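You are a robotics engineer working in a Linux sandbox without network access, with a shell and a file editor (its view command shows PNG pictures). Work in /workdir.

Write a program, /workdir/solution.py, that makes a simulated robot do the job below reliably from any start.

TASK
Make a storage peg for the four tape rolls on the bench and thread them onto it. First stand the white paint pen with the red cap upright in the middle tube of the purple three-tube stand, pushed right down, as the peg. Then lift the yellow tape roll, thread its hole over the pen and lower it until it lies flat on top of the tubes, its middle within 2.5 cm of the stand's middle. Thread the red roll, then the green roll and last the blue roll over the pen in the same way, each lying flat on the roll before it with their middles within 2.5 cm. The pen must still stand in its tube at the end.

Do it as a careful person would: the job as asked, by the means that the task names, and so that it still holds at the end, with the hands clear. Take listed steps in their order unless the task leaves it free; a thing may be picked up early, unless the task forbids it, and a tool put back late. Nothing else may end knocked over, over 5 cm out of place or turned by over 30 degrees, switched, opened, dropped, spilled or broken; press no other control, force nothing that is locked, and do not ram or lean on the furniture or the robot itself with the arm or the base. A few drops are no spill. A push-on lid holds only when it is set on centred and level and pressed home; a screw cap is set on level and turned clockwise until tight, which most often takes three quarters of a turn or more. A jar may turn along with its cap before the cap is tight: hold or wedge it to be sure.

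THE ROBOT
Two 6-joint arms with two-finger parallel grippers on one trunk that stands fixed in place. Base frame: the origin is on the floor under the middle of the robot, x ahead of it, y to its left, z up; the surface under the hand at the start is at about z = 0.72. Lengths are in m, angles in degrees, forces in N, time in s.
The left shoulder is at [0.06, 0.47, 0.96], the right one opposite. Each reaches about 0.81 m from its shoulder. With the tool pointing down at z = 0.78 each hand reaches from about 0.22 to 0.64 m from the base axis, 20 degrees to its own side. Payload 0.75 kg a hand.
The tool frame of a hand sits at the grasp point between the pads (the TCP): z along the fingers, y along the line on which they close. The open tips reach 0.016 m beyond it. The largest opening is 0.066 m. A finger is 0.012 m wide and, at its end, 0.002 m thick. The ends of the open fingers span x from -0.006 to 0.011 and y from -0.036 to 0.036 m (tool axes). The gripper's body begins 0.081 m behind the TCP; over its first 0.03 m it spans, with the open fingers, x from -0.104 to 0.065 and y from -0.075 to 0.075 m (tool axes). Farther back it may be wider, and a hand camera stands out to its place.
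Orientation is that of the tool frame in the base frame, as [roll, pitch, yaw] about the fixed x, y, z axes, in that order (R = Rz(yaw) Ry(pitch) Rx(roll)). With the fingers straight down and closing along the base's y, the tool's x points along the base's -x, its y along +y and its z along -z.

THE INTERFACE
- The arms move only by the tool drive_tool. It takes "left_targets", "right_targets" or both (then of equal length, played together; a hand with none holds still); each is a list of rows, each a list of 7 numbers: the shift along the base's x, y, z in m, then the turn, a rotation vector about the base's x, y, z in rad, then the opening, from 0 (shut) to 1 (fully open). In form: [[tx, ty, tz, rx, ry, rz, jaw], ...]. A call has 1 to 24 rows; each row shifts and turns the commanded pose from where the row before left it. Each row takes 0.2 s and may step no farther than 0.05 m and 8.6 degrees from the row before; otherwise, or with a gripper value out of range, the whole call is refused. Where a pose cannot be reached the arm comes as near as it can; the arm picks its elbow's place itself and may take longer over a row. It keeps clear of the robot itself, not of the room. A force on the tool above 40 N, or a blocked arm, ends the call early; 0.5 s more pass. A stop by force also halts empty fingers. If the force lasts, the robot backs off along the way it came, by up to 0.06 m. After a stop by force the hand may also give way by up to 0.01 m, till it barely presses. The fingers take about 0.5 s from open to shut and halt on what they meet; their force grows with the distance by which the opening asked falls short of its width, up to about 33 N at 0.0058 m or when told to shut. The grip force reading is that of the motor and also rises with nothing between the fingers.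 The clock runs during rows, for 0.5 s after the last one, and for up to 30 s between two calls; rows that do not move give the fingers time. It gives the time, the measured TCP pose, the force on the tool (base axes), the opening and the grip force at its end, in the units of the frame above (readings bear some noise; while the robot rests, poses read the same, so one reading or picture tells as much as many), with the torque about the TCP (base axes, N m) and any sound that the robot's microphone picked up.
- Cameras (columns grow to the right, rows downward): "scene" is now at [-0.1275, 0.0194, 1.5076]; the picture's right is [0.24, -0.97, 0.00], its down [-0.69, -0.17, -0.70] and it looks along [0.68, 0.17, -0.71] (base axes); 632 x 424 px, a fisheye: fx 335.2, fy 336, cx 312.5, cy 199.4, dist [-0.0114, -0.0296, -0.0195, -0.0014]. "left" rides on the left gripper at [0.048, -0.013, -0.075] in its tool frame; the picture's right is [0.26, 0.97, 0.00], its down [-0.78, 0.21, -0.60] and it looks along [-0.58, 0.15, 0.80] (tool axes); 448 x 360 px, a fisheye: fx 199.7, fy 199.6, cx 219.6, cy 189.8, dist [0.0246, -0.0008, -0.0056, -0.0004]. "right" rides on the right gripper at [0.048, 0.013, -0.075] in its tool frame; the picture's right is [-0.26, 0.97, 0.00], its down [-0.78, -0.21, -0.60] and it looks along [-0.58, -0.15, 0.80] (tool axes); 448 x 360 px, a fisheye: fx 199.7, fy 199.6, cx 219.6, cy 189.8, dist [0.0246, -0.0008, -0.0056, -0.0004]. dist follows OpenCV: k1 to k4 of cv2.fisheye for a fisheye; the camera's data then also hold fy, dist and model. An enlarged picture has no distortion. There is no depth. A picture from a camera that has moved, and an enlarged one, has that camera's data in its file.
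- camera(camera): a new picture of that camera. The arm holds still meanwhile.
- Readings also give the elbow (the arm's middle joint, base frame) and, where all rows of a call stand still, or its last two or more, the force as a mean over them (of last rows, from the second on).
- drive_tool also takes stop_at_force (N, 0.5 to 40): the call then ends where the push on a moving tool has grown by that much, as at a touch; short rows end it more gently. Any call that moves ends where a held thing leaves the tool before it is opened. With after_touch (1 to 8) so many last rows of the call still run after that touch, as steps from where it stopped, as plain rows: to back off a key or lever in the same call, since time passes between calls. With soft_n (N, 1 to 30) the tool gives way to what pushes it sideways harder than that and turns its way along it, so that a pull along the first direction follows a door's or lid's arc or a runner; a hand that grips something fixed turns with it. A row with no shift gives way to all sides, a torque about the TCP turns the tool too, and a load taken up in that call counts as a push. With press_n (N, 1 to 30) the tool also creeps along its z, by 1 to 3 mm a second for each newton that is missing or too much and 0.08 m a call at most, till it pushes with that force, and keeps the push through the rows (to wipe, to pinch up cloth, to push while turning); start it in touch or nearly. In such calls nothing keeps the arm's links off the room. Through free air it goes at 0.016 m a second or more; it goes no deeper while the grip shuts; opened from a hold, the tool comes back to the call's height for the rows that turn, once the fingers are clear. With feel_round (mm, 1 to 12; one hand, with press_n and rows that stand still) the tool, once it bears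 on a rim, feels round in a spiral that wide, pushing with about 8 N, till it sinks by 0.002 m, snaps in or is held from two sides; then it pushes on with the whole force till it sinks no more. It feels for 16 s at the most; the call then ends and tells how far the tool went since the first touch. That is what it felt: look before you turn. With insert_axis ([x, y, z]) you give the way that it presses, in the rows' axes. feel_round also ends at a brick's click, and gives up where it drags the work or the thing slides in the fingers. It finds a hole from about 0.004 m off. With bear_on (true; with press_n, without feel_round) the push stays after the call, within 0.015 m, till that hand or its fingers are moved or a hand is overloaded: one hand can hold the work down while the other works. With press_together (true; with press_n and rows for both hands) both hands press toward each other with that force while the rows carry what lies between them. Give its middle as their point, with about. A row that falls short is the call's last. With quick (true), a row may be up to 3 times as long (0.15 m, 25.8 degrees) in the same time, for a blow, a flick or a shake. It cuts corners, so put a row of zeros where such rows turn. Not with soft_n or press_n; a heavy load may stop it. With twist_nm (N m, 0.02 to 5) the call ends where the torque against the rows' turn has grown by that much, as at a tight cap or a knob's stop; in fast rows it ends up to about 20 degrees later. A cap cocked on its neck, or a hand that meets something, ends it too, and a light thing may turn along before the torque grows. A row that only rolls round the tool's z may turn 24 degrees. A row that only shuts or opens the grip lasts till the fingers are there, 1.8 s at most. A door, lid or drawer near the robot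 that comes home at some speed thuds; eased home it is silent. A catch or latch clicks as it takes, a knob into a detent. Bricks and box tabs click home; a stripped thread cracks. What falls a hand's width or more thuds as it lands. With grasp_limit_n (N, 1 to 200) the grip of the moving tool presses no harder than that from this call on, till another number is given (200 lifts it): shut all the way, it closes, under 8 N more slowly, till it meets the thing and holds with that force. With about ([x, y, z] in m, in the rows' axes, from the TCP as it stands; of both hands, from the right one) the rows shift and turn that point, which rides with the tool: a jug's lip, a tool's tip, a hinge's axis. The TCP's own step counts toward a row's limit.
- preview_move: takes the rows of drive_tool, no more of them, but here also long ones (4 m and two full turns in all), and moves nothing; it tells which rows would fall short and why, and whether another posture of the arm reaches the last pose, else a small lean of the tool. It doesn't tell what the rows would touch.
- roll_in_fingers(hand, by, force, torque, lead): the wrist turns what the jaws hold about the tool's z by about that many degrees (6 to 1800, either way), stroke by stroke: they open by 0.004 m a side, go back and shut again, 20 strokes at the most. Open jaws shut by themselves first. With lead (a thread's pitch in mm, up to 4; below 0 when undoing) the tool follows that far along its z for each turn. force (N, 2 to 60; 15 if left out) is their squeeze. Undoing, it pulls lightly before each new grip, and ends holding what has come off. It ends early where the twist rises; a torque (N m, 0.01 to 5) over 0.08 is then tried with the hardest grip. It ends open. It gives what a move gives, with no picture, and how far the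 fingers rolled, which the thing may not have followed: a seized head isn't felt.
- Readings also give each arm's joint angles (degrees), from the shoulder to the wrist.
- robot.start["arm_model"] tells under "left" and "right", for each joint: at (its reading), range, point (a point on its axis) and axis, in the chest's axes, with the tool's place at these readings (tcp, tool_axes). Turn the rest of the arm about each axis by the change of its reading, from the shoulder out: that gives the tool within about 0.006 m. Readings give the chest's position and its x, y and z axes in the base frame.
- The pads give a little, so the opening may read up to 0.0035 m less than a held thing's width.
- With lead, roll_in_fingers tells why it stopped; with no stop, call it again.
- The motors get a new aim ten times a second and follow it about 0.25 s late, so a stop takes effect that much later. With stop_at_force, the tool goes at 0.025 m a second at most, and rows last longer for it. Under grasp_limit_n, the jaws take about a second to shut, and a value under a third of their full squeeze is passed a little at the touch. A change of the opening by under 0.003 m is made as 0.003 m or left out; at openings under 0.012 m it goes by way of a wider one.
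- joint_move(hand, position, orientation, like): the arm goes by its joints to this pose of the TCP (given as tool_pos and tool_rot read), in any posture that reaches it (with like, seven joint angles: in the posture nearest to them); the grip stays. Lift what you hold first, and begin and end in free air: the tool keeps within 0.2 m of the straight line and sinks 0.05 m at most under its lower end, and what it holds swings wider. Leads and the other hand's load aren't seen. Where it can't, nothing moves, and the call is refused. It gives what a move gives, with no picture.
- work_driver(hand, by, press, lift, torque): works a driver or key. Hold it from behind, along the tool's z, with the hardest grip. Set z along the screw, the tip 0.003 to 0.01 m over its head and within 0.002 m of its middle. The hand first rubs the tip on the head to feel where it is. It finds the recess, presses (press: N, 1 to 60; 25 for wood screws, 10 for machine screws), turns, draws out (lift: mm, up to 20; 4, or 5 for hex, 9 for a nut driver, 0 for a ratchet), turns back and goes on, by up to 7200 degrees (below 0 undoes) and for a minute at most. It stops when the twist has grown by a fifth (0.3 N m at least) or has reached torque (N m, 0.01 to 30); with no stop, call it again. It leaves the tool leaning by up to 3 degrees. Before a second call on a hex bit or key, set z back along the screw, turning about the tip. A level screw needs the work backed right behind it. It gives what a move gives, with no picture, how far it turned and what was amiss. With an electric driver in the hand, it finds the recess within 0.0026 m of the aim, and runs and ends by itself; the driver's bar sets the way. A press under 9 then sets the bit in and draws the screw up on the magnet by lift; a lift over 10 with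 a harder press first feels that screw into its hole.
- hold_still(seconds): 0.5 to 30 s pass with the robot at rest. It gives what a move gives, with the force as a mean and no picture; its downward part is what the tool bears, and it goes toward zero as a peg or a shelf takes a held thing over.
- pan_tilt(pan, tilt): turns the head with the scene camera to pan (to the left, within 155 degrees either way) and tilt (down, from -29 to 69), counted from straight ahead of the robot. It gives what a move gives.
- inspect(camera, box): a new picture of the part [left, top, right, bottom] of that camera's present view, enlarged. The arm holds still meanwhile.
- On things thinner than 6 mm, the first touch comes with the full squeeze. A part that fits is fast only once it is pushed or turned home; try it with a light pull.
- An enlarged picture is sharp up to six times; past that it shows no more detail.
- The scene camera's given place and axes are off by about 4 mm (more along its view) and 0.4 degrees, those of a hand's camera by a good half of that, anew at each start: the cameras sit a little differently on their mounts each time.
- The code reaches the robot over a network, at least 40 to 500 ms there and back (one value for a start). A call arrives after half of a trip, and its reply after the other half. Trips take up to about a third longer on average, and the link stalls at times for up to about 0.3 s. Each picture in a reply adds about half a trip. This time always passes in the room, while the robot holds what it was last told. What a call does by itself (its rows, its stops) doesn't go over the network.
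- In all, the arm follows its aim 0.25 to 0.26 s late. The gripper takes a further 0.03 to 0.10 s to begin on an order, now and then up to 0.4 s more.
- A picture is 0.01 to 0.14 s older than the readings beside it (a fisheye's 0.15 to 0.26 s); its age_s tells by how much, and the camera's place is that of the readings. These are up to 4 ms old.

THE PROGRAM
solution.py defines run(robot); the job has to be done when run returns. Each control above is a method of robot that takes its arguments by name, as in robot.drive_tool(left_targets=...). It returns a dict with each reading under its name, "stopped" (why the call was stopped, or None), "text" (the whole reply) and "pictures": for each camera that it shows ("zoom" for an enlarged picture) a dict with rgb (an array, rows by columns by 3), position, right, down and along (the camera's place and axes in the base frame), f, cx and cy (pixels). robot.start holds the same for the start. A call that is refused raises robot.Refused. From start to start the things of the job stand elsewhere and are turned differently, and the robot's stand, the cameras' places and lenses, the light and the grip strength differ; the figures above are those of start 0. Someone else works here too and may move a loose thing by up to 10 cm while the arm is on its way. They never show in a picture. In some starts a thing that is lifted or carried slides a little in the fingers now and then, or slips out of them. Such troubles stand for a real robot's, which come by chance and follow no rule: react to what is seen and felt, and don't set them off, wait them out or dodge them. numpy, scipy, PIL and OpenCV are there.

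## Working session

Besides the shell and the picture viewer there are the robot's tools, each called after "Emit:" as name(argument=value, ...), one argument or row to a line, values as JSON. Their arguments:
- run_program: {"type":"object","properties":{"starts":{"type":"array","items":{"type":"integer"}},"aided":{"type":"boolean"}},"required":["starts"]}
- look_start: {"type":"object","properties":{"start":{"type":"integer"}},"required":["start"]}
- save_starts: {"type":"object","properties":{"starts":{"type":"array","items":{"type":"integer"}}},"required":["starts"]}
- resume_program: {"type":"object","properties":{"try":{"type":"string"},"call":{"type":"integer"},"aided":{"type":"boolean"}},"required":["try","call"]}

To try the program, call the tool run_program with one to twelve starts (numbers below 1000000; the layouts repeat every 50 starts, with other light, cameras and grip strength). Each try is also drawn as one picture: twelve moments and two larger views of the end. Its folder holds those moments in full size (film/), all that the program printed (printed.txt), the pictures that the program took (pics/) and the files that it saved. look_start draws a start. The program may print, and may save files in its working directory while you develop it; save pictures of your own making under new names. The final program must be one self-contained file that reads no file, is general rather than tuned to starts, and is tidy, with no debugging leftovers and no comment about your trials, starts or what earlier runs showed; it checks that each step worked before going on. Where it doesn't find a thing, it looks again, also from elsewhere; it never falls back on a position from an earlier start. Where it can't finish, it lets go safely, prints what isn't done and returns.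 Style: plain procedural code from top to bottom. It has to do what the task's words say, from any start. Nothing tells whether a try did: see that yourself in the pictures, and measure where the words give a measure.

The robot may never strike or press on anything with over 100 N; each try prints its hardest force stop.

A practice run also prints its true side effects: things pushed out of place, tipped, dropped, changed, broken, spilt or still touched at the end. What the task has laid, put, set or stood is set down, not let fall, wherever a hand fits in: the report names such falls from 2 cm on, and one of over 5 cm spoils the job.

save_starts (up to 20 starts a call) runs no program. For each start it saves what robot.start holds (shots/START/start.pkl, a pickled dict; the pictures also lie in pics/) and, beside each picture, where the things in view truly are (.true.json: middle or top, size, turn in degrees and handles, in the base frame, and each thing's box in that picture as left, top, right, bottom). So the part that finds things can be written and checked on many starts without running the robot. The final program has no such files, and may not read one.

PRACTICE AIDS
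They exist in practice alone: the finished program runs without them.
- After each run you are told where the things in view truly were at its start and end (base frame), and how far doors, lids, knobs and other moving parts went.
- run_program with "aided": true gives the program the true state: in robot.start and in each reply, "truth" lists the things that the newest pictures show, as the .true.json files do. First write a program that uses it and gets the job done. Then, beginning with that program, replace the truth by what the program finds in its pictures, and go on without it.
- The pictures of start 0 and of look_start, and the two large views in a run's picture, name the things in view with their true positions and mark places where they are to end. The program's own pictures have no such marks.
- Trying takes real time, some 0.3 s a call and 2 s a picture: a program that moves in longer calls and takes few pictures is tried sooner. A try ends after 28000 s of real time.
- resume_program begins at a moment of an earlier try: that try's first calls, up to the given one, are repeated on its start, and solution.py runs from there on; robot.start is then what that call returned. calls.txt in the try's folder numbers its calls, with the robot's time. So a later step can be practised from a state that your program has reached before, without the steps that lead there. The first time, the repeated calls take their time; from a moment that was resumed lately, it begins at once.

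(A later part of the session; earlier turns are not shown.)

Emit:
run_program(
  starts=[76],
  aided=true,
)

```text
start 76: the program ran to its end; ended at 198 s after 128 calls; force stops 0; side effects: none; picture: runs/039_start76/film.png
truly, at the start (base frame, m): paint pen middle [0.259, -0.02, 0.728], turned -90.0 degrees; paint pen stand middle well top [0.393, -0.066, 0.728], turned 90.0 degrees; tape roll middle [0.286, 0.255, 0.73], turned -62.0 degrees; assembly bench top [0.61, -0.05, 0.72], turned 0.0 degrees; tape roll middle [0.3, -0.2, 0.73], turned 0.0 degrees; tape roll middle [0.444, 0.32, 0.73], turned 165.0 degrees; masking tape middle [0.41, -0.21, 0.726], turned -178.0 degrees; paint pen stand middle [0.393, -0.066, 0.744], turned 90.0 degrees; idler wheel middle [0.512, -0.1, 0.729], turned -88.0 degrees; ball bearing middle [0.505, -0.185, 0.723], turned -92.0 degrees; ball bearing middle [0.545, -0.2, 0.723], turned -88.0 degrees; idler wheel middle [0.58, -0.08, 0.729], turned -95.0 degrees; ball bearing middle [0.58, -0.18, 0.723], turned -95.0 degrees; brass insert middle [0.505, 0.045, 0.726], turned -92.0 degrees; badge back middle [0.512, -0.3, 0.723], turned -88.0 degrees; paint pen cap middle [0.205, -0.02, 0.728], turned -90.0 degrees
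truly, at the end (base frame, m): paint pen middle [0.393, -0.066, 0.789], turned 4.0 degrees; paint pen stand middle well top [0.393, -0.066, 0.728], turned 90.0 degrees; tape roll middle [0.395, -0.062, 0.778], turned -50.0 degrees; assembly bench top [0.61, -0.05, 0.72], turned 0.0 degrees; tape roll middle [0.3, -0.2, 0.73], turned 0.0 degrees; tape roll middle [0.444, 0.32, 0.73], turned 165.0 degrees; masking tape middle [0.41, -0.21, 0.726], turned -178.0 degrees; game turret middle [0.44, 0.6, 0.748], turned -95.0 degrees; game turret middle [0.38, 0.66, 0.748], turned -88.0 degrees; printed vase middle [0.552, 0.48, 0.765], turned 0.0 degrees; leather key tag middle [0.53, -0.48, 0.722], turned -88.0 degrees; badge front middle [0.512, -0.385, 0.723], turned -88.0 degrees; printed vase middle [0.551, 0.371, 0.765], turned 20.0 degrees; toy rocket middle [0.53, 0.62, 0.757], turned -95.0 degrees; leather key tag middle [0.58, -0.475, 0.722], turned -95.0 degrees; badge back middle [0.512, -0.3, 0.723], turned -88.0 degrees
truly, parts that move: insert press power switch turns from 0 (shut) to 24 (open) degrees: -0 at the start, -0 to -0 on the way, -0 at the end
0.5 53. ]
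<check [np.True_, True]
<put_in_place None
>check ['yellow', 'left'] call 124
   #125 t193.6 l n12 p[0.3865, 0.0553, 0.9437] q[42, 17, 0, 101, 51, 34, -74] F[-11.4, 8.6, 1.3] w0.0659
 [126] locate stand sup 0.77 [401.  -63.6 713.3] ax[-0.4  0.4 57.3] d[-0.  0.  0. -0.  0. -0.]
 [127] locate stand sup 0.57 [399.  -67.5 717.1] ax[-0.4 -0.  57.3] d[-2.  -3.9  3.8  0.4 -0.   2.3]
   #128 t197.6 l n11 p[0.3319, 0.4754, 0.9845] q[-4, -21, 0, 126, 4, 65, -21] F[12.5, 0.0, 2.1] w0.0659
MEASURE [126, 127] yellow sup 0.93 off [2.3 3.7 0. ] ax [-0.2  0. ] dguess [2.3 3.7 0. ] tilt 0 ERR [ 0.3 -0.3 -0. ]
MEASURE [126, 127] cap sup 0.99 off [ 0.7 -0.1 -1.1] ax [-0.8  0.3] dguess [ 0.5 -0.1 -0.1] TRUE [ 0.  0. 61.] tilt 0 ERR [-0.9  0.4 52.9]
<check [np.True_, True]
Stopped at the red roll: it was not found.
Not done: the red roll, the green roll, the blue roll
............................................................................................................................................................................................................................................................................................................
............................................................................................................................................................................................................................................................................................................
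............................................................................................................................................................................................................................................................................................................
............................................................................................................................................................................................................................................................................................................
............................................................................................................................................................................................................................................................................................................
EVENTS ['pen', 'yellow'] ['rej-pen#9', 'rej-pen#10', 'rej-pen#11', 'lay_down(left)#36', 'shift_over(pen)#36'] real 312 cpu 9
```

```bash
cd /workdir && cat core.py dbg.py > solution.py
```

```text
(no output)
```

Emit:
run_program(
  starts=[100,109,110,111,113,116,120,121,122,123,125],
  aided=true,
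)

```text
start 100: the program ran to its end; ended at 300 s after 201 calls; force stops 0; side effects: none; picture: runs/040_start100/film.png
truly, at the start (base frame, m): paint pen middle [0.359, 0.03, 0.728], turned -90.0 degrees; paint pen stand middle well top [0.523, 0.036, 0.728], turned 90.0 degrees; tape roll middle [0.449, 0.213, 0.73], turned -5.0 degrees; assembly bench top [0.71, 0.0, 0.72], turned 0.0 degrees; tape roll middle [0.358, -0.074, 0.73], turned 88.0 degrees; tape roll middle [0.476, 0.35, 0.73], turned -88.0 degrees; masking tape middle [0.477, -0.171, 0.726], turned -6.0 degrees; paint pen cap middle [0.305, 0.03, 0.728], turned -90.0 degrees; paint pen stand middle [0.523, 0.036, 0.744], turned 90.0 degrees; ball bearing middle [0.605, -0.135, 0.723], turned -92.0 degrees; idler wheel middle [0.612, -0.05, 0.729], turned -88.0 degrees; ball bearing middle [0.645, -0.15, 0.723], turned -88.0 degrees; badge back middle [0.612, -0.25, 0.723], turned -88.0 degrees; paint pot cap middle [0.675, 0.275, 0.772], turned -92.0 degrees; ball bearing middle [0.68, -0.13, 0.723], turned -95.0 degrees; idler wheel middle [0.68, -0.03, 0.729], turned -95.0 degrees
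truly, at the end (base frame, m): paint pen middle [0.524, 0.034, 0.789], turned 11.0 degrees; paint pen stand middle well top [0.524, 0.035, 0.728], turned 90.0 degrees; tape roll middle [0.526, 0.037, 0.778], turned -99.0 degrees; assembly bench top [0.71, 0.0, 0.72], turned 0.0 degrees; tape roll middle [0.528, 0.038, 0.798], turned 42.0 degrees; tape roll middle [0.524, 0.035, 0.818], turned -98.0 degrees; masking tape middle [0.523, 0.032, 0.834], turned -21.0 degrees; game turret middle [0.54, 0.65, 0.748], turned -95.0 degrees; game turret middle [0.48, 0.71, 0.748], turned -88.0 degrees; sponge middle [0.44, -0.73, 0.736]; brass eyelet middle [0.6, -0.515, 0.722], turned -88.0 degrees; printed vase middle [0.652, 0.53, 0.765], turned 0.0 degrees; printed vase middle [0.651, 0.421, 0.765], turned 20.0 degrees; leather key tag middle [0.63, -0.43, 0.722], turned -88.0 degrees; paint pen middle [0.54, -0.711, 0.728], turned 0.0 degrees; badge front middle [0.612, -0.335, 0.723], turned -88.0 degrees
truly, parts that move: insert press power switch turns from 0 (shut) to 24 (open) degrees: -0 at the start, -0 to -0 on the way, -0 at the end; insert press ram slides from 0 (shut) to 58 (open) mm: -0 at the start, -0 to -0 on the way, -0 at the end
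 w0.017
   #197 t291.7 r n8 p[0.5468, 0.0079, 0.9035] q[42, 46, 0, 59, 18, 33, -26] F[16.7, 15.7, -5.6] w0.017
<bring True
   #198 t295.5 r n15 p[0.3374, -0.478, 1.0001] q[-4, -21, 0, 124, 4, 66, -20] F[12.7, 0.4, 0.6] w0.017
>check ['blue', 'left'] call 198
 [199] locate stand sup 0.99 [519.6  25.7 722.8] ax[-0.3  0.1 57.3] d[ 0.1  0.  -0.1  0.  -0.   0.1]
 [200] locate stand sup 0.99 [516.3  37.1 709.1] ax[-0.5 -1.9 57.3] d[-0.3 -0.   0.1  0.   0.1 -0.1]
   #201 t299.5 l n10 p[0.3256, 0.4761, 0.9847] q[-4, -22, 0, 127, 4, 66, -21] F[11.4, 0.3, 0.9] w0.0659
MEASURE [199, 200] blue sup 0.97 off [-0.8 -2.6  0.3] ax [0.4 0.2] dguess [-0.8 -2.6  0.3] tilt 0 ERR [0.2 0.4 0.3]
MEASURE [199, 200] cap sup 1.00 off [ 0.1 -1.7 -0.5] ax [-0.6  0.3] dguess [ 1.  -0.9  0.1] TRUE [ 0. -1. 61.] tilt 0 ERR [-1.1 -0.1 53.5]
<check [np.True_, True]
<put_in_place None
The pen stands in the middle tube with the four rolls round it.
............................................................................................................................................................................................................................................................................................................
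............................................................................................................................................................................................................................................................................................................
............................................................................................................................................................................................................................................................................................................
............................................................................................................................................................................................................................................................................................................
............................................................................................................................................................................................................................................................................................................
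EVENTS ['pen', 'yellow', 'red', 'green', 'blue'] [] real 804 cpu 14

start 109: the program ran to its end; ended at 343 s after 204 calls; force stops 0; side effects: none; picture: runs/040_start109/film.png
truly, at the start (base frame, m): paint pen middle [0.359, 0.08, 0.728], turned -90.0 degrees; paint pen stand middle well top [0.5, 0.103, 0.728], turned 90.0 degrees; tape roll middle [0.41, 0.285, 0.73], turned 177.0 degrees; assembly bench top [0.71, 0.05, 0.72], turned 0.0 degrees; tape roll middle [0.38, -0.028, 0.73], turned 96.0 degrees; tape roll middle [0.462, 0.427, 0.73], turned 158.0 degrees; masking tape middle [0.5, -0.15, 0.726], turned 0.0 degrees; paint pen cap middle [0.305, 0.08, 0.728], turned -90.0 degrees; paint pen stand middle [0.5, 0.103, 0.744], turned 90.0 degrees; idler wheel middle [0.612, 0.0, 0.729], turned -88.0 degrees; ball bearing middle [0.605, -0.085, 0.723], turned -92.0 degrees; paint pot cap middle [0.675, 0.325, 0.772], turned -92.0 degrees; printed mount middle [0.61, 0.215, 0.729], turned -88.0 degrees; ball bearing middle [0.645, -0.1, 0.723], turned -88.0 degrees; printed vase middle [0.651, 0.471, 0.765], turned 20.0 degrees; badge back middle [0.612, -0.2, 0.723], turned -88.0 degrees
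truly, at the end (base frame, m): paint pen middle [0.498, 0.105, 0.789], turned 21.0 degrees; paint pen stand middle well top [0.5, 0.103, 0.728], turned 90.0 degrees; tape roll middle [0.505, 0.104, 0.778], turned 66.0 degrees; assembly bench top [0.71, 0.05, 0.72], turned 0.0 degrees; tape roll middle [0.5, 0.108, 0.798], turned 23.0 degrees; tape roll middle [0.5, 0.105, 0.818], turned 125.0 degrees; masking tape middle [0.499, 0.106, 0.834], turned 36.0 degrees; sponge middle [0.44, -0.68, 0.736]; paint pen middle [0.54, -0.661, 0.728], turned 0.0 degrees; game turret middle [0.54, 0.7, 0.748], turned -95.0 degrees; printed vase middle [0.651, 0.471, 0.765], turned 20.0 degrees; game turret middle [0.48, 0.76, 0.748], turned -88.0 degrees; printed vase middle [0.652, 0.58, 0.765], turned 0.0 degrees; test cube middle [0.63, -0.57, 0.73], turned -88.0 degrees; leather key tag middle [0.63, -0.38, 0.722], turned -88.0 degrees; paint pen cap middle [0.54, -0.715, 0.729], turned 0.0 degrees
truly, parts that move: insert press power switch turns from 0 (shut) to 24 (open) degrees: -0 at the start, -0 to -0 on the way, -0 at the end; insert press ram slides from 0 (shut) to 58 (open) mm: -0 at the start, -0 to -0 on the way, -0 at the end
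5, 0.0776, 0.8524] q[55, 56, 0, 54, -39, 27, 48] F[-6.3, -10.8, 3.4] w0.0172
   #200 t333.4 r n7 p[0.5054, 0.0722, 0.9061] q[55, 49, 0, 56, -34, 30, 43] F[15.1, 23.5, -6.3] w0.0172
<bring True
   #201 t338.3 r n20 p[0.3323, -0.4774, 0.9986] q[-5, -22, 0, 124, 5, 67, -21] F[13.2, 0.2, 3.6] w0.0172
>check ['blue', 'left'] call 201
 [202] locate stand sup 0.99 [492.4 107.  718.1] ax[-0.2  0.  57.3] d[-0.5 -0.1  0.6 -0.   0.  -0.1]
 [203] locate stand sup 0.96 [488.  107.3 714.2] ax[ 1.2 -1.2 57.3] d[ 0.5 -0.1 -0.5  0.   0.   0.1]
   #204 t342.7 l n11 p[0.3308, 0.4794, 0.983] q[-4, -20, 0, 126, 3, 65, -21] F[13.8, -1.0, 1.8] w0.0656
MEASURE [202, 203] blue sup 0.97 off [-0.9  2.9  0.2] ax [0.7 0.2] dguess [-0.9  2.9  0.2]
MEASURE [202, 203] cap sup 1.00 off [-1.2  2.2 -0.8] ax [-0.5 -0.2] dguess [ 1.6  0.5 -0.2]
<check [np.True_, True]
<put_in_place None
The pen stands in the middle tube with the four rolls round it.
............................................................................................................................................................................................................................................................................................................
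............................................................................................................................................................................................................................................................................................................
............................................................................................................................................................................................................................................................................................................
............................................................................................................................................................................................................................................................................................................
............................................................................................................................................................................................................................................................................................................
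EVENTS ['pen', 'yellow', 'red', 'green', 'blue'] [] real 941 cpu 13

start 110: the program ran to its end; ended at 279 s after 213 calls; force stops 0; side effects: none; picture: runs/040_start110/film.png
truly, at the start (base frame, m): paint pen middle [0.359, 0.03, 0.728], turned -90.0 degrees; paint pen stand middle well top [0.521, -0.036, 0.728], turned 90.0 degrees; tape roll middle [0.362, 0.247, 0.73], turned 92.0 degrees; assembly bench top [0.71, 0.0, 0.72], turned 0.0 degrees; tape roll middle [0.4, -0.15, 0.73], turned 0.0 degrees; tape roll middle [0.542, 0.274, 0.73], turned 171.0 degrees; masking tape middle [0.505, -0.281, 0.726], turned 87.0 degrees; paint pen stand middle [0.521, -0.036, 0.744], turned 90.0 degrees; paint pen cap middle [0.305, 0.03, 0.728], turned -90.0 degrees; ball bearing middle [0.605, -0.135, 0.723], turned -92.0 degrees; badge back middle [0.612, -0.25, 0.723], turned -88.0 degrees; idler wheel middle [0.612, -0.05, 0.729], turned -88.0 degrees; ball bearing middle [0.645, -0.15, 0.723], turned -88.0 degrees; badge front middle [0.612, -0.335, 0.723], turned -88.0 degrees; ball bearing middle [0.68, -0.13, 0.723], turned -95.0 degrees; badge back middle [0.68, -0.24, 0.723], turned -95.0 degrees
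truly, at the end (base frame, m): paint pen middle [0.521, -0.037, 0.789], turned 18.0 degrees; paint pen stand middle well top [0.521, -0.036, 0.728], turned 90.0 degrees; tape roll middle [0.525, -0.035, 0.778], turned 96.0 degrees; assembly bench top [0.71, 0.0, 0.72], turned 0.0 degrees; tape roll middle [0.523, -0.041, 0.798], turned 75.0 degrees; tape roll middle [0.522, -0.036, 0.818], turned 167.0 degrees; masking tape middle [0.521, -0.036, 0.834], turned 179.0 degrees; game turret middle [0.54, 0.65, 0.748], turned -95.0 degrees; game turret middle [0.48, 0.71, 0.748], turned -88.0 degrees; sponge middle [0.44, -0.73, 0.736]; brass eyelet middle [0.6, -0.515, 0.722], turned -88.0 degrees; printed vase middle [0.652, 0.53, 0.765], turned 0.0 degrees; printed vase middle [0.651, 0.421, 0.765], turned 20.0 degrees; brass eyelet middle [0.625, -0.495, 0.722], turned -95.0 degrees; leather key tag middle [0.63, -0.43, 0.722], turned -88.0 degrees; paint pen middle [0.54, -0.711, 0.728], turned 0.0 degrees
truly, parts that move: insert press power switch turns from 0 (shut) to 24 (open) degrees: -0 at the start, -0 to -0 on the way, -0 at the end; bench scale tare button slides from 0 (shut) to 3 (open) mm: -0 at the start, -0 to -0 on the way, -0 at the end; insert press ram slides from 0 (shut) to 58 (open) mm: -0 at the start, -0 to -0 on the way, -0 at the end; arbor press ram slides from 0 (shut) to 50 (open) mm: -0 at the start, -0 to -0 on the way, -0 at the end
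 -0.0484, 0.8455] q[35, 45, 0, 73, 44, 28, -64] F[3.8, 1.5, -0.6] w0.0176
   #209 t272.4 r n8 p[0.5443, -0.0571, 0.8963] q[35, 39, 0, 74, 36, 33, -56] F[11.7, 8.2, -5.8] w0.0176
<bring True
   #210 t275.9 r n14 p[0.3325, -0.4761, 0.9959] q[-4, -22, 0, 125, 3, 66, -20] F[11.4, -0.1, 2.2] w0.0176
>check ['blue', 'left'] call 210
 [211] locate stand sup 0.99 [520.1 -27.4 714. ] ax[-0.2 -0.1 57.3] d[ 0.2 -0.  -0.2 -0.  -0.   0. ]
 [212] locate stand sup 0.97 [517.8 -34.7 717.2] ax[ 0.4 -0.5 57.3] d[-0.2 -0.1  0.4  0.1  0.  -0. ]
   #213 t279.4 l n11 p[0.3308, 0.4788, 0.9886] q[-4, -21, 0, 126, 4, 66, -22] F[11.3, 0.0, 1.9] w0.0659
MEASURE [211, 212] blue sup 0.94 off [-0.2  0.4  0.1] ax [ 0.7 -0.1] dguess [-0.2  0.4  0.1]
MEASURE [211, 212] cap sup 1.00 off [ 0.2 -0.9 -0.6] ax [-0.3 -0.1] dguess [ 0.2 -0.4 -0. ]
<check [np.True_, True]
<put_in_place None
The pen stands in the middle tube with the four rolls round it.
............................................................................................................................................................................................................................................................................................................
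............................................................................................................................................................................................................................................................................................................
............................................................................................................................................................................................................................................................................................................
............................................................................................................................................................................................................................................................................................................
............................................................................................................................................................................................................................................................................................................
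EVENTS ['pen', 'yellow', 'red', 'green', 'blue'] [] real 774 cpu 13

start 111: the program ran to its end; ended at 289 s after 202 calls; force stops 0; side effects: none; picture: runs/040_start111/film.png
truly, at the start (base frame, m): paint pen middle [0.309, 0.03, 0.728], turned -90.0 degrees; paint pen stand middle well top [0.455, 0.09, 0.728], turned 90.0 degrees; tape roll middle [0.316, 0.23, 0.73], turned -174.0 degrees; assembly bench top [0.66, 0.0, 0.72], turned 0.0 degrees; tape roll middle [0.31, -0.042, 0.73], turned 5.0 degrees; tape roll middle [0.515, 0.269, 0.73], turned -40.0 degrees; masking tape middle [0.45, -0.2, 0.726], turned 0.0 degrees; paint pen cap middle [0.255, 0.03, 0.728], turned -90.0 degrees; paint pot cap middle [0.625, 0.275, 0.772], turned -92.0 degrees; paint pen stand middle [0.455, 0.09, 0.744], turned 90.0 degrees; printed mount middle [0.56, 0.165, 0.729], turned -88.0 degrees; paint pot middle [0.625, 0.275, 0.747], turned -92.0 degrees; printed vase middle [0.601, 0.421, 0.765], turned 20.0 degrees; paint pot cap middle [0.675, 0.245, 0.772], turned -88.0 degrees; paint pot cap middle [0.68, 0.3, 0.772], turned -95.0 degrees; brass insert middle [0.555, 0.095, 0.726], turned -92.0 degrees
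truly, at the end (base frame, m): paint pen middle [0.453, 0.087, 0.789], turned 2.0 degrees; paint pen stand middle well top [0.456, 0.088, 0.728], turned 90.0 degrees; tape roll middle [0.459, 0.091, 0.778], turned -162.0 degrees; assembly bench top [0.66, 0.0, 0.72], turned 0.0 degrees; tape roll middle [0.458, 0.09, 0.798], turned -27.0 degrees; tape roll middle [0.453, 0.089, 0.818], turned -54.0 degrees; masking tape middle [0.453, 0.087, 0.834], turned 82.0 degrees; game turret middle [0.49, 0.65, 0.748], turned -95.0 degrees; game turret middle [0.43, 0.71, 0.748], turned -88.0 degrees; printed vase middle [0.602, 0.53, 0.765], turned 0.0 degrees; printed vase middle [0.601, 0.421, 0.765], turned 20.0 degrees; sponge middle [0.39, -0.73, 0.736]; leather key tag middle [0.58, -0.43, 0.722], turned -88.0 degrees; paint pen middle [0.49, -0.711, 0.728], turned 0.0 degrees; badge front middle [0.562, -0.335, 0.723], turned -88.0 degrees; test cube middle [0.58, -0.62, 0.73], turned -88.0 degrees
truly, parts that move: insert press power switch turns from 0 (shut) to 24 (open) degrees: -0 at the start, -0 to -0 on the way, -0 at the end; bench scale tare button slides from 0 (shut) to 3 (open) mm: -0 at the start, -0 to -0 on the way, -0 at the end
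75
   #198 t280.2 r n8 p[0.4824, 0.0613, 0.9022] q[49, 44, 0, 64, 16, 27, -22] F[13.2, 14.9, -6.8] w0.0175
<bring True
   #199 t284.5 r n17 p[0.3352, -0.4766, 1.0018] q[-4, -22, 0, 124, 4, 67, -20] F[12.7, 0.0, 2.2] w0.0175
>check ['blue', 'left'] call 199
 [200] locate stand sup 0.99 [454.4  87.9 720.5] ax[-0.3  0.  57.3] d[ 0.2  0.  -0.3 -0.  -0.  -0. ]
 [201] locate stand sup 0.98 [464.3  86.3 728.1] ax[ 0.6  1.9 57.3] d[-0.   0.3  0.5  0.1  0.   0. ]
   #202 t288.4 l n11 p[0.3292, 0.4794, 0.9826] q[-5, -20, 0, 126, 4, 66, -22] F[14.2, 0.5, 0.3] w0.066
MEASURE [200, 201] blue sup 0.96 off [-2.4 -1.7  0.1] ax [0.6 0.1] dguess [-2.4 -1.7  0.1] tilt 0 ERR [ 0.6 -0.7  0.1]
MEASURE [200, 201] cap sup 0.99 off [-1.7 -1.2 -0.5] ax [-0.8 -0.3] dguess [ 0.3 -0.   0.3] TRUE [-3. -1. 61.] tilt 0 ERR [-0.3 -0.8 53.5]
<check [np.True_, True]
<put_in_place None
The pen stands in the middle tube with the four rolls round it.
............................................................................................................................................................................................................................................................................................................
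............................................................................................................................................................................................................................................................................................................
............................................................................................................................................................................................................................................................................................................
............................................................................................................................................................................................................................................................................................................
............................................................................................................................................................................................................................................................................................................
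EVENTS ['pen', 'yellow', 'red', 'green', 'blue'] [] real 791 cpu 13

start 113: the program ran to its end; ended at 262 s after 203 calls; force stops 0; side effects: none; picture: runs/040_start113/film.png
truly, at the start (base frame, m): paint pen middle [0.309, -0.07, 0.728], turned -90.0 degrees; paint pen stand middle well top [0.46, -0.086, 0.728], turned 90.0 degrees; tape roll middle [0.327, 0.157, 0.73], turned -98.0 degrees; assembly bench top [0.66, -0.1, 0.72], turned 0.0 degrees; tape roll middle [0.35, -0.25, 0.73], turned 0.0 degrees; tape roll middle [0.446, 0.256, 0.73], turned -9.0 degrees; masking tape middle [0.41, -0.381, 0.726], turned 90.0 degrees; printed mount middle [0.56, 0.065, 0.729], turned -88.0 degrees; paint pen stand middle [0.46, -0.086, 0.744], turned 90.0 degrees; paint pot cap middle [0.625, 0.175, 0.772], turned -92.0 degrees; paint pen cap middle [0.255, -0.07, 0.728], turned -90.0 degrees; paint pot middle [0.625, 0.175, 0.747], turned -92.0 degrees; printed mount middle [0.62, 0.07, 0.729], turned -95.0 degrees; ball bearing middle [0.555, -0.235, 0.723], turned -92.0 degrees; idler wheel middle [0.562, -0.15, 0.729], turned -88.0 degrees; paint pot cap middle [0.675, 0.145, 0.772], turned -88.0 degrees
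truly, at the end (base frame, m): paint pen middle [0.463, -0.084, 0.789], turned 168.0 degrees; paint pen stand middle well top [0.46, -0.086, 0.728], turned 90.0 degrees; tape roll middle [0.465, -0.088, 0.778], turned -53.0 degrees; assembly bench top [0.66, -0.1, 0.72], turned 0.0 degrees; tape roll middle [0.465, -0.088, 0.798], turned 2.0 degrees; tape roll middle [0.465, -0.084, 0.818], turned 0.0 degrees; masking tape middle [0.462, -0.084, 0.834], turned 99.0 degrees; game turret middle [0.43, 0.61, 0.748], turned -88.0 degrees; game turret middle [0.49, 0.55, 0.748], turned -95.0 degrees; badge front middle [0.562, -0.435, 0.723], turned -88.0 degrees; printed vase middle [0.602, 0.43, 0.765], turned 0.0 degrees; toy rocket middle [0.58, 0.57, 0.757], turned -95.0 degrees; leather key tag middle [0.58, -0.53, 0.722], turned -88.0 degrees; badge back middle [0.562, -0.35, 0.723], turned -88.0 degrees; toy rocket middle [0.55, 0.67, 0.757], turned -88.0 degrees; printed vase middle [0.601, 0.321, 0.765], turned 20.0 degrees
truly, parts that move: insert press power switch turns from 0 (shut) to 24 (open) degrees: -0 at the start, -0 to -0 on the way, -0 at the end; bench scale tare button slides from 0 (shut) to 3 (open) mm: -0 at the start, -0 to -0 on the way, -0 at the end
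4
   #199 t254.7 r n8 p[0.4966, -0.1041, 0.8961] q[30, 30, 0, 89, 51, 39, -80] F[-1.8, 0.4, -9.5] w0.0174
<bring True
   #200 t257.9 r n13 p[0.3335, -0.478, 0.995] q[-4, -21, 0, 125, 3, 66, -21] F[13.1, -0.7, 1.8] w0.0174
>check ['blue', 'left'] call 200
 [201] locate stand sup 0.99 [454.8 -88.8 718.2] ax[-0.4  0.1 57.3] d[ 0.1 -0.1 -0.  -0.  -0.  -0. ]
 [202] locate stand sup 0.96 [446.6 -90.6 719.9] ax[ 4.4  0.4 57.1] d[-0.2 -0.  -0.1  0.   0.   0. ]
   #203 t261.5 l n12 p[0.3305, 0.4788, 0.9884] q[-4, -21, 0, 126, 4, 66, -21] F[10.5, -0.6, 2.1] w0.0659
MEASURE [201, 202] blue sup 0.95 off [ 2.5  1.7 -0.1] ax [0.4 0. ] dguess [ 2.5  1.7 -0.1] tilt 0 ERR [ 0.5 -0.3 -0.1]
MEASURE [201, 202] cap sup 0.97 off [ 2.5  0.8 -0.3] ax [-0.6  0.2] dguess [ 0.9 -0.1  0.5] TRUE [ 3.  2. 61.] tilt 0 ERR [-1.7 -0.9 53.6]
<check [np.True_, True]
<put_in_place None
The pen stands in the middle tube with the four rolls round it.
............................................................................................................................................................................................................................................................................................................
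............................................................................................................................................................................................................................................................................................................
............................................................................................................................................................................................................................................................................................................
............................................................................................................................................................................................................................................................................................................
............................................................................................................................................................................................................................................................................................................
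EVENTS ['pen', 'yellow', 'red', 'green', 'blue'] [] real 735 cpu 13

start 116: the program ran to its end; ended at 370 s after 251 calls; force stops 0; side effects: none; picture: runs/040_start116/film.png
truly, at the start (base frame, m): paint pen middle [0.259, 0.03, 0.728], turned -90.0 degrees; paint pen stand middle well top [0.409, -0.039, 0.728], turned 90.0 degrees; tape roll middle [0.303, 0.244, 0.73], turned -91.0 degrees; assembly bench top [0.61, 0.0, 0.72], turned 0.0 degrees; tape roll middle [0.3, -0.15, 0.73], turned 0.0 degrees; tape roll middle [0.35, 0.369, 0.73], turned -148.0 degrees; masking tape middle [0.418, -0.207, 0.726], turned -91.0 degrees; paint pot cap middle [0.575, 0.275, 0.772], turned -92.0 degrees; paint pot middle [0.575, 0.275, 0.747], turned -92.0 degrees; paint pot cap middle [0.625, 0.245, 0.772], turned -88.0 degrees; paint pot cap middle [0.63, 0.3, 0.772], turned -95.0 degrees; printed vase middle [0.551, 0.421, 0.765], turned 20.0 degrees; printed mount middle [0.51, 0.165, 0.729], turned -88.0 degrees; paint pot middle [0.625, 0.245, 0.747], turned -88.0 degrees; paint pot middle [0.63, 0.3, 0.747], turned -95.0 degrees; printed mount middle [0.57, 0.17, 0.729], turned -95.0 degrees
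truly, at the end (base frame, m): paint pen middle [0.411, -0.038, 0.789], turned -14.0 degrees; paint pen stand middle well top [0.409, -0.039, 0.728], turned 90.0 degrees; tape roll middle [0.414, -0.039, 0.778], turned -87.0 degrees; assembly bench top [0.61, 0.0, 0.72], turned 0.0 degrees; tape roll middle [0.417, -0.04, 0.798], turned -13.0 degrees; tape roll middle [0.413, -0.04, 0.818], turned -154.0 degrees; masking tape middle [0.409, -0.038, 0.834], turned 8.0 degrees; game turret middle [0.44, 0.65, 0.748], turned -95.0 degrees; brass eyelet middle [0.5, -0.515, 0.722], turned -88.0 degrees; printed vase middle [0.552, 0.53, 0.765], turned 0.0 degrees; printed vase middle [0.551, 0.421, 0.765], turned 20.0 degrees; brass eyelet middle [0.525, -0.495, 0.722], turned -95.0 degrees; game turret middle [0.38, 0.71, 0.748], turned -88.0 degrees; leather key tag middle [0.53, -0.43, 0.722], turned -88.0 degrees; badge front middle [0.512, -0.335, 0.723], turned -88.0 degrees; sponge middle [0.34, -0.73, 0.736]
truly, parts that move: bench scale tare button slides from 0 (shut) to 3 (open) mm: -0 at the start, -0 to -0 on the way, -0 at the end; insert press power switch turns from 0 (shut) to 24 (open) degrees: -0 at the start, -0 to -0 on the way, -0 at the end
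ring True
   #248 t366.2 r n14 p[0.3292, -0.4783, 0.9897] q[-4, -22, 0, 126, 3, 66, -21] F[11.2, -0.3, 1.5] w0.0174
>check ['blue', 'left'] call 248
 [249] locate stand sup 0.99 [407.8 -31.  724. ] ax[-0.8  0.1 57.3] d[ 0.2 -0.  -0.1 -0.  -0.   0. ]
 [250] locate stand sup 1.00 [406.  -36.7 721. ] ax[ 0.7 -0.4 57.3] d[-0.1  0.3  0.4 -0.1  0.   0. ]
   #251 t370.1 l n11 p[0.3277, 0.4774, 0.9852] q[-4, -21, 0, 127, 4, 65, -21] F[11.7, 0.4, 1.6] w0.066
MEASURE [249, 250] blue sup 0.94 off [ 0.5  1.2 -0.1] ax [0.  0.1] dguess [ 0.5  1.2 -0.1] tilt 0 ERR [ 0.5  0.2 -0.1]
MEASURE [249, 250] cap sup 0.99 off [ 2.4  1.3 -0.5] ax [-1.1 -0. ] dguess [0.6 0.1 0.1] TRUE [ 2.  1. 61.] tilt 0 ERR [-1.8  0.2 53.5]
<check [np.True_, True]
<put_in_place None
The pen stands in the middle tube with the four rolls round it.
............................................................................................................................................................................................................................................................................................................
............................................................................................................................................................................................................................................................................................................
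............................................................................................................................................................................................................................................................................................................
............................................................................................................................................................................................................................................................................................................
............................................................................................................................................................................................................................................................................................................
EVENTS ['pen', 'yellow', 'red', 'green', 'blue'] ['rej-pen#9', 'rej-pen#12', 'rej-pen#13', 'rej-pen#14', 'rej-pen#18', 'lay_down(left)#42', 'shift_over(pen)#42'] real 1055 cpu 17

start 120: the program ran to its end; ended at 305 s after 238 calls; force stops 0; side effects: none; picture: runs/040_start120/film.png
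truly, at the start (base frame, m): paint pen middle [0.359, -0.02, 0.728], turned -90.0 degrees; paint pen stand middle well top [0.502, -0.096, 0.728], turned 90.0 degrees; tape roll middle [0.403, 0.205, 0.73], turned -176.0 degrees; assembly bench top [0.71, -0.05, 0.72], turned 0.0 degrees; tape roll middle [0.372, -0.184, 0.73], turned -9.0 degrees; tape roll middle [0.487, 0.346, 0.73], turned -158.0 degrees; masking tape middle [0.5, -0.25, 0.726], turned 0.0 degrees; paint pen stand middle [0.502, -0.096, 0.744], turned 90.0 degrees; paint pen cap middle [0.305, -0.02, 0.728], turned -90.0 degrees; ball bearing middle [0.605, -0.185, 0.723], turned -92.0 degrees; idler wheel middle [0.612, -0.1, 0.729], turned -88.0 degrees; ball bearing middle [0.645, -0.2, 0.723], turned -88.0 degrees; badge back middle [0.612, -0.3, 0.723], turned -88.0 degrees; ball bearing middle [0.68, -0.18, 0.723], turned -95.0 degrees; idler wheel middle [0.68, -0.08, 0.729], turned -95.0 degrees; badge front middle [0.612, -0.385, 0.723], turned -88.0 degrees
truly, at the end (base frame, m): paint pen middle [0.503, -0.094, 0.789], turned 172.0 degrees; paint pen stand middle well top [0.502, -0.096, 0.728], turned 90.0 degrees; tape roll middle [0.505, -0.096, 0.778], turned 115.0 degrees; assembly bench top [0.71, -0.05, 0.72], turned 0.0 degrees; tape roll middle [0.507, -0.097, 0.798], turned 52.0 degrees; tape roll middle [0.506, -0.092, 0.818], turned -132.0 degrees; masking tape middle [0.502, -0.092, 0.834], turned -1.0 degrees; game turret middle [0.48, 0.66, 0.748], turned -88.0 degrees; game turret middle [0.54, 0.6, 0.748], turned -95.0 degrees; brass eyelet middle [0.6, -0.565, 0.722], turned -88.0 degrees; printed vase middle [0.652, 0.48, 0.765], turned 0.0 degrees; badge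 front middle [0.612, -0.385, 0.723], turned -88.0 degrees; leather key tag middle [0.63, -0.48, 0.722], turned -88.0 degrees; brass eyelet middle [0.625, -0.545, 0.722], turned -95.0 degrees; toy rocket middle [0.63, 0.62, 0.757], turned -95.0 degrees; printed vase middle [0.651, 0.371, 0.765], turned 20.0 degrees
truly, parts that move: insert press power switch turns from 0 (shut) to 24 (open) degrees: -0 at the start, -0 to -0 on the way, -0 at the end; arbor press ram slides from 0 (shut) to 50 (open) mm: -0 at the start, -0 to -0 on the way, -0 at the end
n8 p[0.5298, -0.1225, 0.9028] q[28, 31, 0, 87, 49, 36, -78] F[-1.2, 0.1, -9.0] w0.0166
<bring True
   #235 t300.5 r n12 p[0.3336, -0.4741, 0.996] q[-2, -22, 0, 125, 2, 66, -19] F[13.9, 0.3, 1.6] w0.0166
>check ['blue', 'left'] call 235
 [236] locate stand sup 0.99 [507.1 -97.3 719.8] ax[-0.3  0.2 57.3] d[-0.3 -0.1  0.3  0.  -0.   0. ]
 [237] locate stand sup 0.97 [ 496.9 -103.9  732. ] ax[ 5.7  4.5 56.8] d[-0.1  0.2 -0.5 -0.  -0.  -0.1]
   #238 t304.4 l n13 p[0.3318, 0.482, 0.9908] q[-5, -21, 0, 125, 4, 66, -22] F[13.0, -0.2, 1.9] w0.066
MEASURE [236, 237] blue sup 0.97 off [-0.1  3.8  0.1] ax [0.3 0.1] dguess [-0.1  3.8  0.1] tilt 0 ERR [-0.1 -0.2  0.1]
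MEASURE [236, 237] cap sup 1.00 off [ 1.4  2.  -0.5] ax [-0.7  0.2] dguess [ 1.7 -0.6  0.2] TRUE [ 1.  2. 61.] tilt 0 ERR [-1.   0.4 53.4]
<check [np.True_, True]
<put_in_place None
The pen stands in the middle tube with the four rolls round it.
............................................................................................................................................................................................................................................................................................................
............................................................................................................................................................................................................................................................................................................
............................................................................................................................................................................................................................................................................................................
............................................................................................................................................................................................................................................................................................................
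............................................................................................................................................................................................................................................................................................................
EVENTS ['pen', 'yellow', 'red', 'green', 'blue'] ['pick_up(red)#112'] real 880 cpu 15

start 121: the program ran to its end; ended at 247 s after 197 calls; force stops 0; side effects: none; picture: runs/040_start121/film.png
truly, at the start (base frame, m): paint pen middle [0.309, 0.08, 0.728], turned -90.0 degrees; paint pen stand middle well top [0.463, 0.047, 0.728], turned 90.0 degrees; tape roll middle [0.324, 0.269, 0.73], turned -14.0 degrees; assembly bench top [0.66, 0.05, 0.72], turned 0.0 degrees; tape roll middle [0.328, -0.072, 0.73], turned 179.0 degrees; tape roll middle [0.416, 0.453, 0.73], turned 19.0 degrees; masking tape middle [0.451, -0.162, 0.726], turned 89.0 degrees; paint pen cap middle [0.255, 0.08, 0.728], turned -90.0 degrees; printed mount middle [0.56, 0.215, 0.729], turned -88.0 degrees; paint pot cap middle [0.625, 0.325, 0.772], turned -92.0 degrees; paint pen stand middle [0.463, 0.047, 0.744], turned 90.0 degrees; paint pot middle [0.625, 0.325, 0.747], turned -92.0 degrees; printed mount middle [0.62, 0.22, 0.729], turned -95.0 degrees; paint pot cap middle [0.675, 0.295, 0.772], turned -88.0 degrees; printed vase middle [0.601, 0.471, 0.765], turned 20.0 degrees; paint pot cap middle [0.68, 0.35, 0.772], turned -95.0 degrees
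truly, at the end (base frame, m): paint pen middle [0.464, 0.045, 0.789], turned 3.0 degrees; paint pen stand middle well top [0.464, 0.046, 0.728], turned 90.0 degrees; tape roll middle [0.468, 0.046, 0.778], turned -11.0 degrees; assembly bench top [0.66, 0.05, 0.72], turned 0.0 degrees; tape roll middle [0.47, 0.048, 0.798], turned 133.0 degrees; tape roll middle [0.467, 0.043, 0.818], turned 0.0 degrees; masking tape middle [0.464, 0.043, 0.834], turned 179.0 degrees; sponge middle [0.39, -0.68, 0.736]; printed vase middle [0.601, 0.471, 0.765], turned 20.0 degrees; brass eyelet middle [0.55, -0.465, 0.722], turned -88.0 degrees; game turret middle [0.49, 0.7, 0.748], turned -95.0 degrees; paint pen middle [0.49, -0.661, 0.728], turned 0.0 degrees; printed vase middle [0.602, 0.58, 0.765], turned 0.0 degrees; brass eyelet middle [0.575, -0.445, 0.722], turned -95.0 degrees; game turret middle [0.43, 0.76, 0.748], turned -88.0 degrees; test cube middle [0.58, -0.57, 0.73], turned -88.0 degrees
truly, parts that move: insert press ram slides from 0 (shut) to 58 (open) mm: -0 at the start, -0 to -0 on the way, -0 at the end; bench scale tare button slides from 0 (shut) to 3 (open) mm: -0 at the start, -0 to -0 on the way, -0 at the end
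] w0.0175
   #193 t240.1 r n8 p[0.4879, 0.0305, 0.9] q[46, 43, 0, 63, 21, 38, -39] F[7.3, 7.5, -7.2] w0.0175
<bring True
   #194 t243.8 r n16 p[0.3336, -0.4767, 1.0026] q[-4, -22, 0, 124, 3, 67, -20] F[13.3, 0.8, 2.6] w0.0175
>check ['blue', 'left'] call 194
 [195] locate stand sup 0.99 [463.6  48.2 719. ] ax[-0.6 -0.3 57.3] d[ 0.3 -0.1 -0.3  0.  -0.  -0. ]
 [196] locate stand sup 0.94 [464.2  50.3 717.4] ax[-1.5 -1.1 57.3] d[-0.4  0.2  0.4  0.   0.1  0. ]
   #197 t246.9 l n11 p[0.329, 0.4788, 0.9824] q[-4, -21, 0, 127, 4, 65, -21] F[12.1, 0.4, 1.3] w0.066
MEASURE [195, 196] blue sup 0.94 off [ 0.2 -2.5  0.1] ax [ 0.4 -0.4] dguess [ 0.2 -2.5  0.1] tilt 0 ERR [0.2 0.5 0.1]
MEASURE [195, 196] cap sup 0.99 off [ 0.1 -1.  -0.6] ax [-0.7 -0.5] dguess [-0.4  0.1 -0.1] TRUE [ 0. -1. 61.] tilt 0 ERR [-1.3 -1.1 53.4]
<check [np.True_, True]
<put_in_place None
The pen stands in the middle tube with the four rolls round it.
............................................................................................................................................................................................................................................................................................................
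............................................................................................................................................................................................................................................................................................................
............................................................................................................................................................................................................................................................................................................
............................................................................................................................................................................................................................................................................................................
............................................................................................................................................................................................................................................................................................................
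EVENTS ['pen', 'yellow', 'red', 'green', 'blue'] [] real 688 cpu 11

start 122: the program ran to its end; ended at 261 s after 196 calls; force stops 0; side effects: none; picture: runs/040_start122/film.png
truly, at the start (base frame, m): paint pen middle [0.359, 0.03, 0.728], turned -90.0 degrees; paint pen stand middle well top [0.51, 0.025, 0.728], turned 90.0 degrees; tape roll middle [0.374, 0.208, 0.73], turned -116.0 degrees; assembly bench top [0.71, 0.0, 0.72], turned 0.0 degrees; tape roll middle [0.353, -0.07, 0.73], turned -88.0 degrees; tape roll middle [0.568, 0.286, 0.73], turned -60.0 degrees; masking tape middle [0.466, -0.217, 0.726], turned 95.0 degrees; paint pen cap middle [0.305, 0.03, 0.728], turned -90.0 degrees; paint pen stand middle [0.51, 0.025, 0.744], turned 90.0 degrees; printed mount middle [0.61, 0.165, 0.729], turned -88.0 degrees; ball bearing middle [0.605, -0.135, 0.723], turned -92.0 degrees; idler wheel middle [0.612, -0.05, 0.729], turned -88.0 degrees; paint pot cap middle [0.675, 0.275, 0.772], turned -92.0 degrees; badge back middle [0.612, -0.25, 0.723], turned -88.0 degrees; paint pot middle [0.675, 0.275, 0.747], turned -92.0 degrees; ball bearing middle [0.645, -0.15, 0.723], turned -88.0 degrees
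truly, at the end (base frame, m): paint pen middle [0.508, 0.025, 0.789], turned 1.0 degrees; paint pen stand middle well top [0.51, 0.025, 0.728], turned 90.0 degrees; tape roll middle [0.513, 0.026, 0.778], turned 142.0 degrees; assembly bench top [0.71, 0.0, 0.72], turned 0.0 degrees; tape roll middle [0.511, 0.029, 0.798], turned -137.0 degrees; tape roll middle [0.509, 0.027, 0.818], turned -80.0 degrees; masking tape middle [0.509, 0.024, 0.834], turned 84.0 degrees; game turret middle [0.54, 0.65, 0.748], turned -95.0 degrees; game turret middle [0.48, 0.71, 0.748], turned -88.0 degrees; sponge middle [0.44, -0.73, 0.736]; brass eyelet middle [0.6, -0.515, 0.722], turned -88.0 degrees; printed vase middle [0.652, 0.53, 0.765], turned 0.0 degrees; printed vase middle [0.651, 0.421, 0.765], turned 20.0 degrees; brass eyelet middle [0.625, -0.495, 0.722], turned -95.0 degrees; paint pen middle [0.54, -0.711, 0.728], turned 0.0 degrees; leather key tag middle [0.63, -0.43, 0.722], turned -88.0 degrees
truly, parts that move: insert press power switch turns from 0 (shut) to 24 (open) degrees: -0 at the start, -0 to -0 on the way, -0 at the end; insert press ram slides from 0 (shut) to 58 (open) mm: -0 at the start, -0 to -0 on the way, -0 at the end; bench scale tare button slides from 0 (shut) to 3 (open) mm: -0 at the start, -0 to -0 on the way, -0 at the end
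8, 0.0056, 0.8516] q[40, 50, 0, 63, 32, 27, -42] F[-0.3, 0.9, -0.6] w0.0168
   #192 t254.2 r n8 p[0.5395, -0.0004, 0.9015] q[40, 44, 0, 63, 27, 33, -38] F[19.8, 16.4, -5.2] w0.0168
<bring True
   #193 t257.8 r n15 p[0.3352, -0.4788, 0.9998] q[-4, -22, 0, 124, 4, 67, -21] F[13.4, 0.1, 2.0] w0.0168
>check ['blue', 'left'] call 193
 [194] locate stand sup 0.98 [508.4  25.4 718.6] ax[-0.3  0.1 57.3] d[ 0.1 -0.1 -0.1 -0.  -0.   0. ]
 [195] locate stand sup 0.95 [511.2  26.6 718.7] ax[-0.8 -1.2 57.3] d[-0.3  0.1  0.3  0.   0.  -0. ]
   #196 t260.9 l n10 p[0.3305, 0.4809, 0.9863] q[-5, -21, 0, 126, 4, 66, -22] F[12.8, 1.0, 2.1] w0.0661
MEASURE [194, 195] blue sup 0.96 off [-1.  -0.7  0.3] ax [0.5 0.3] dguess [-1.  -0.7  0.3]
MEASURE [194, 195] cap sup 0.97 off [-1.  -0.2 -0.2] ax [-1.1  0.1] dguess [ 1.6 -0.8  0.7]
<check [np.True_, True]
<put_in_place None
The pen stands in the middle tube with the four rolls round it.
............................................................................................................................................................................................................................................................................................................
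............................................................................................................................................................................................................................................................................................................
............................................................................................................................................................................................................................................................................................................
............................................................................................................................................................................................................................................................................................................
............................................................................................................................................................................................................................................................................................................
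EVENTS ['pen', 'yellow', 'red', 'green', 'blue'] [] real 696 cpu 12

start 123: the program ran to its end; ended at 304 s after 231 calls; force stops 0; side effects: none; picture: runs/040_start123/film.png
truly, at the start (base frame, m): paint pen middle [0.359, 0.08, 0.728], turned -90.0 degrees; paint pen stand middle well top [0.518, 0.115, 0.728], turned 90.0 degrees; tape roll middle [0.392, 0.294, 0.73], turned -66.0 degrees; assembly bench top [0.71, 0.05, 0.72], turned 0.0 degrees; tape roll middle [0.4, -0.1, 0.73], turned 0.0 degrees; tape roll middle [0.526, 0.374, 0.73], turned -31.0 degrees; masking tape middle [0.515, -0.188, 0.726], turned 83.0 degrees; paint pen cap middle [0.305, 0.08, 0.728], turned -90.0 degrees; paint pen stand middle [0.518, 0.115, 0.744], turned 90.0 degrees; paint pot cap middle [0.675, 0.325, 0.772], turned -92.0 degrees; ball bearing middle [0.605, -0.085, 0.723], turned -92.0 degrees; printed mount middle [0.61, 0.215, 0.729], turned -88.0 degrees; idler wheel middle [0.612, 0.0, 0.729], turned -88.0 degrees; paint pot middle [0.675, 0.325, 0.747], turned -92.0 degrees; printed vase middle [0.651, 0.471, 0.765], turned 20.0 degrees; badge back middle [0.612, -0.2, 0.723], turned -88.0 degrees
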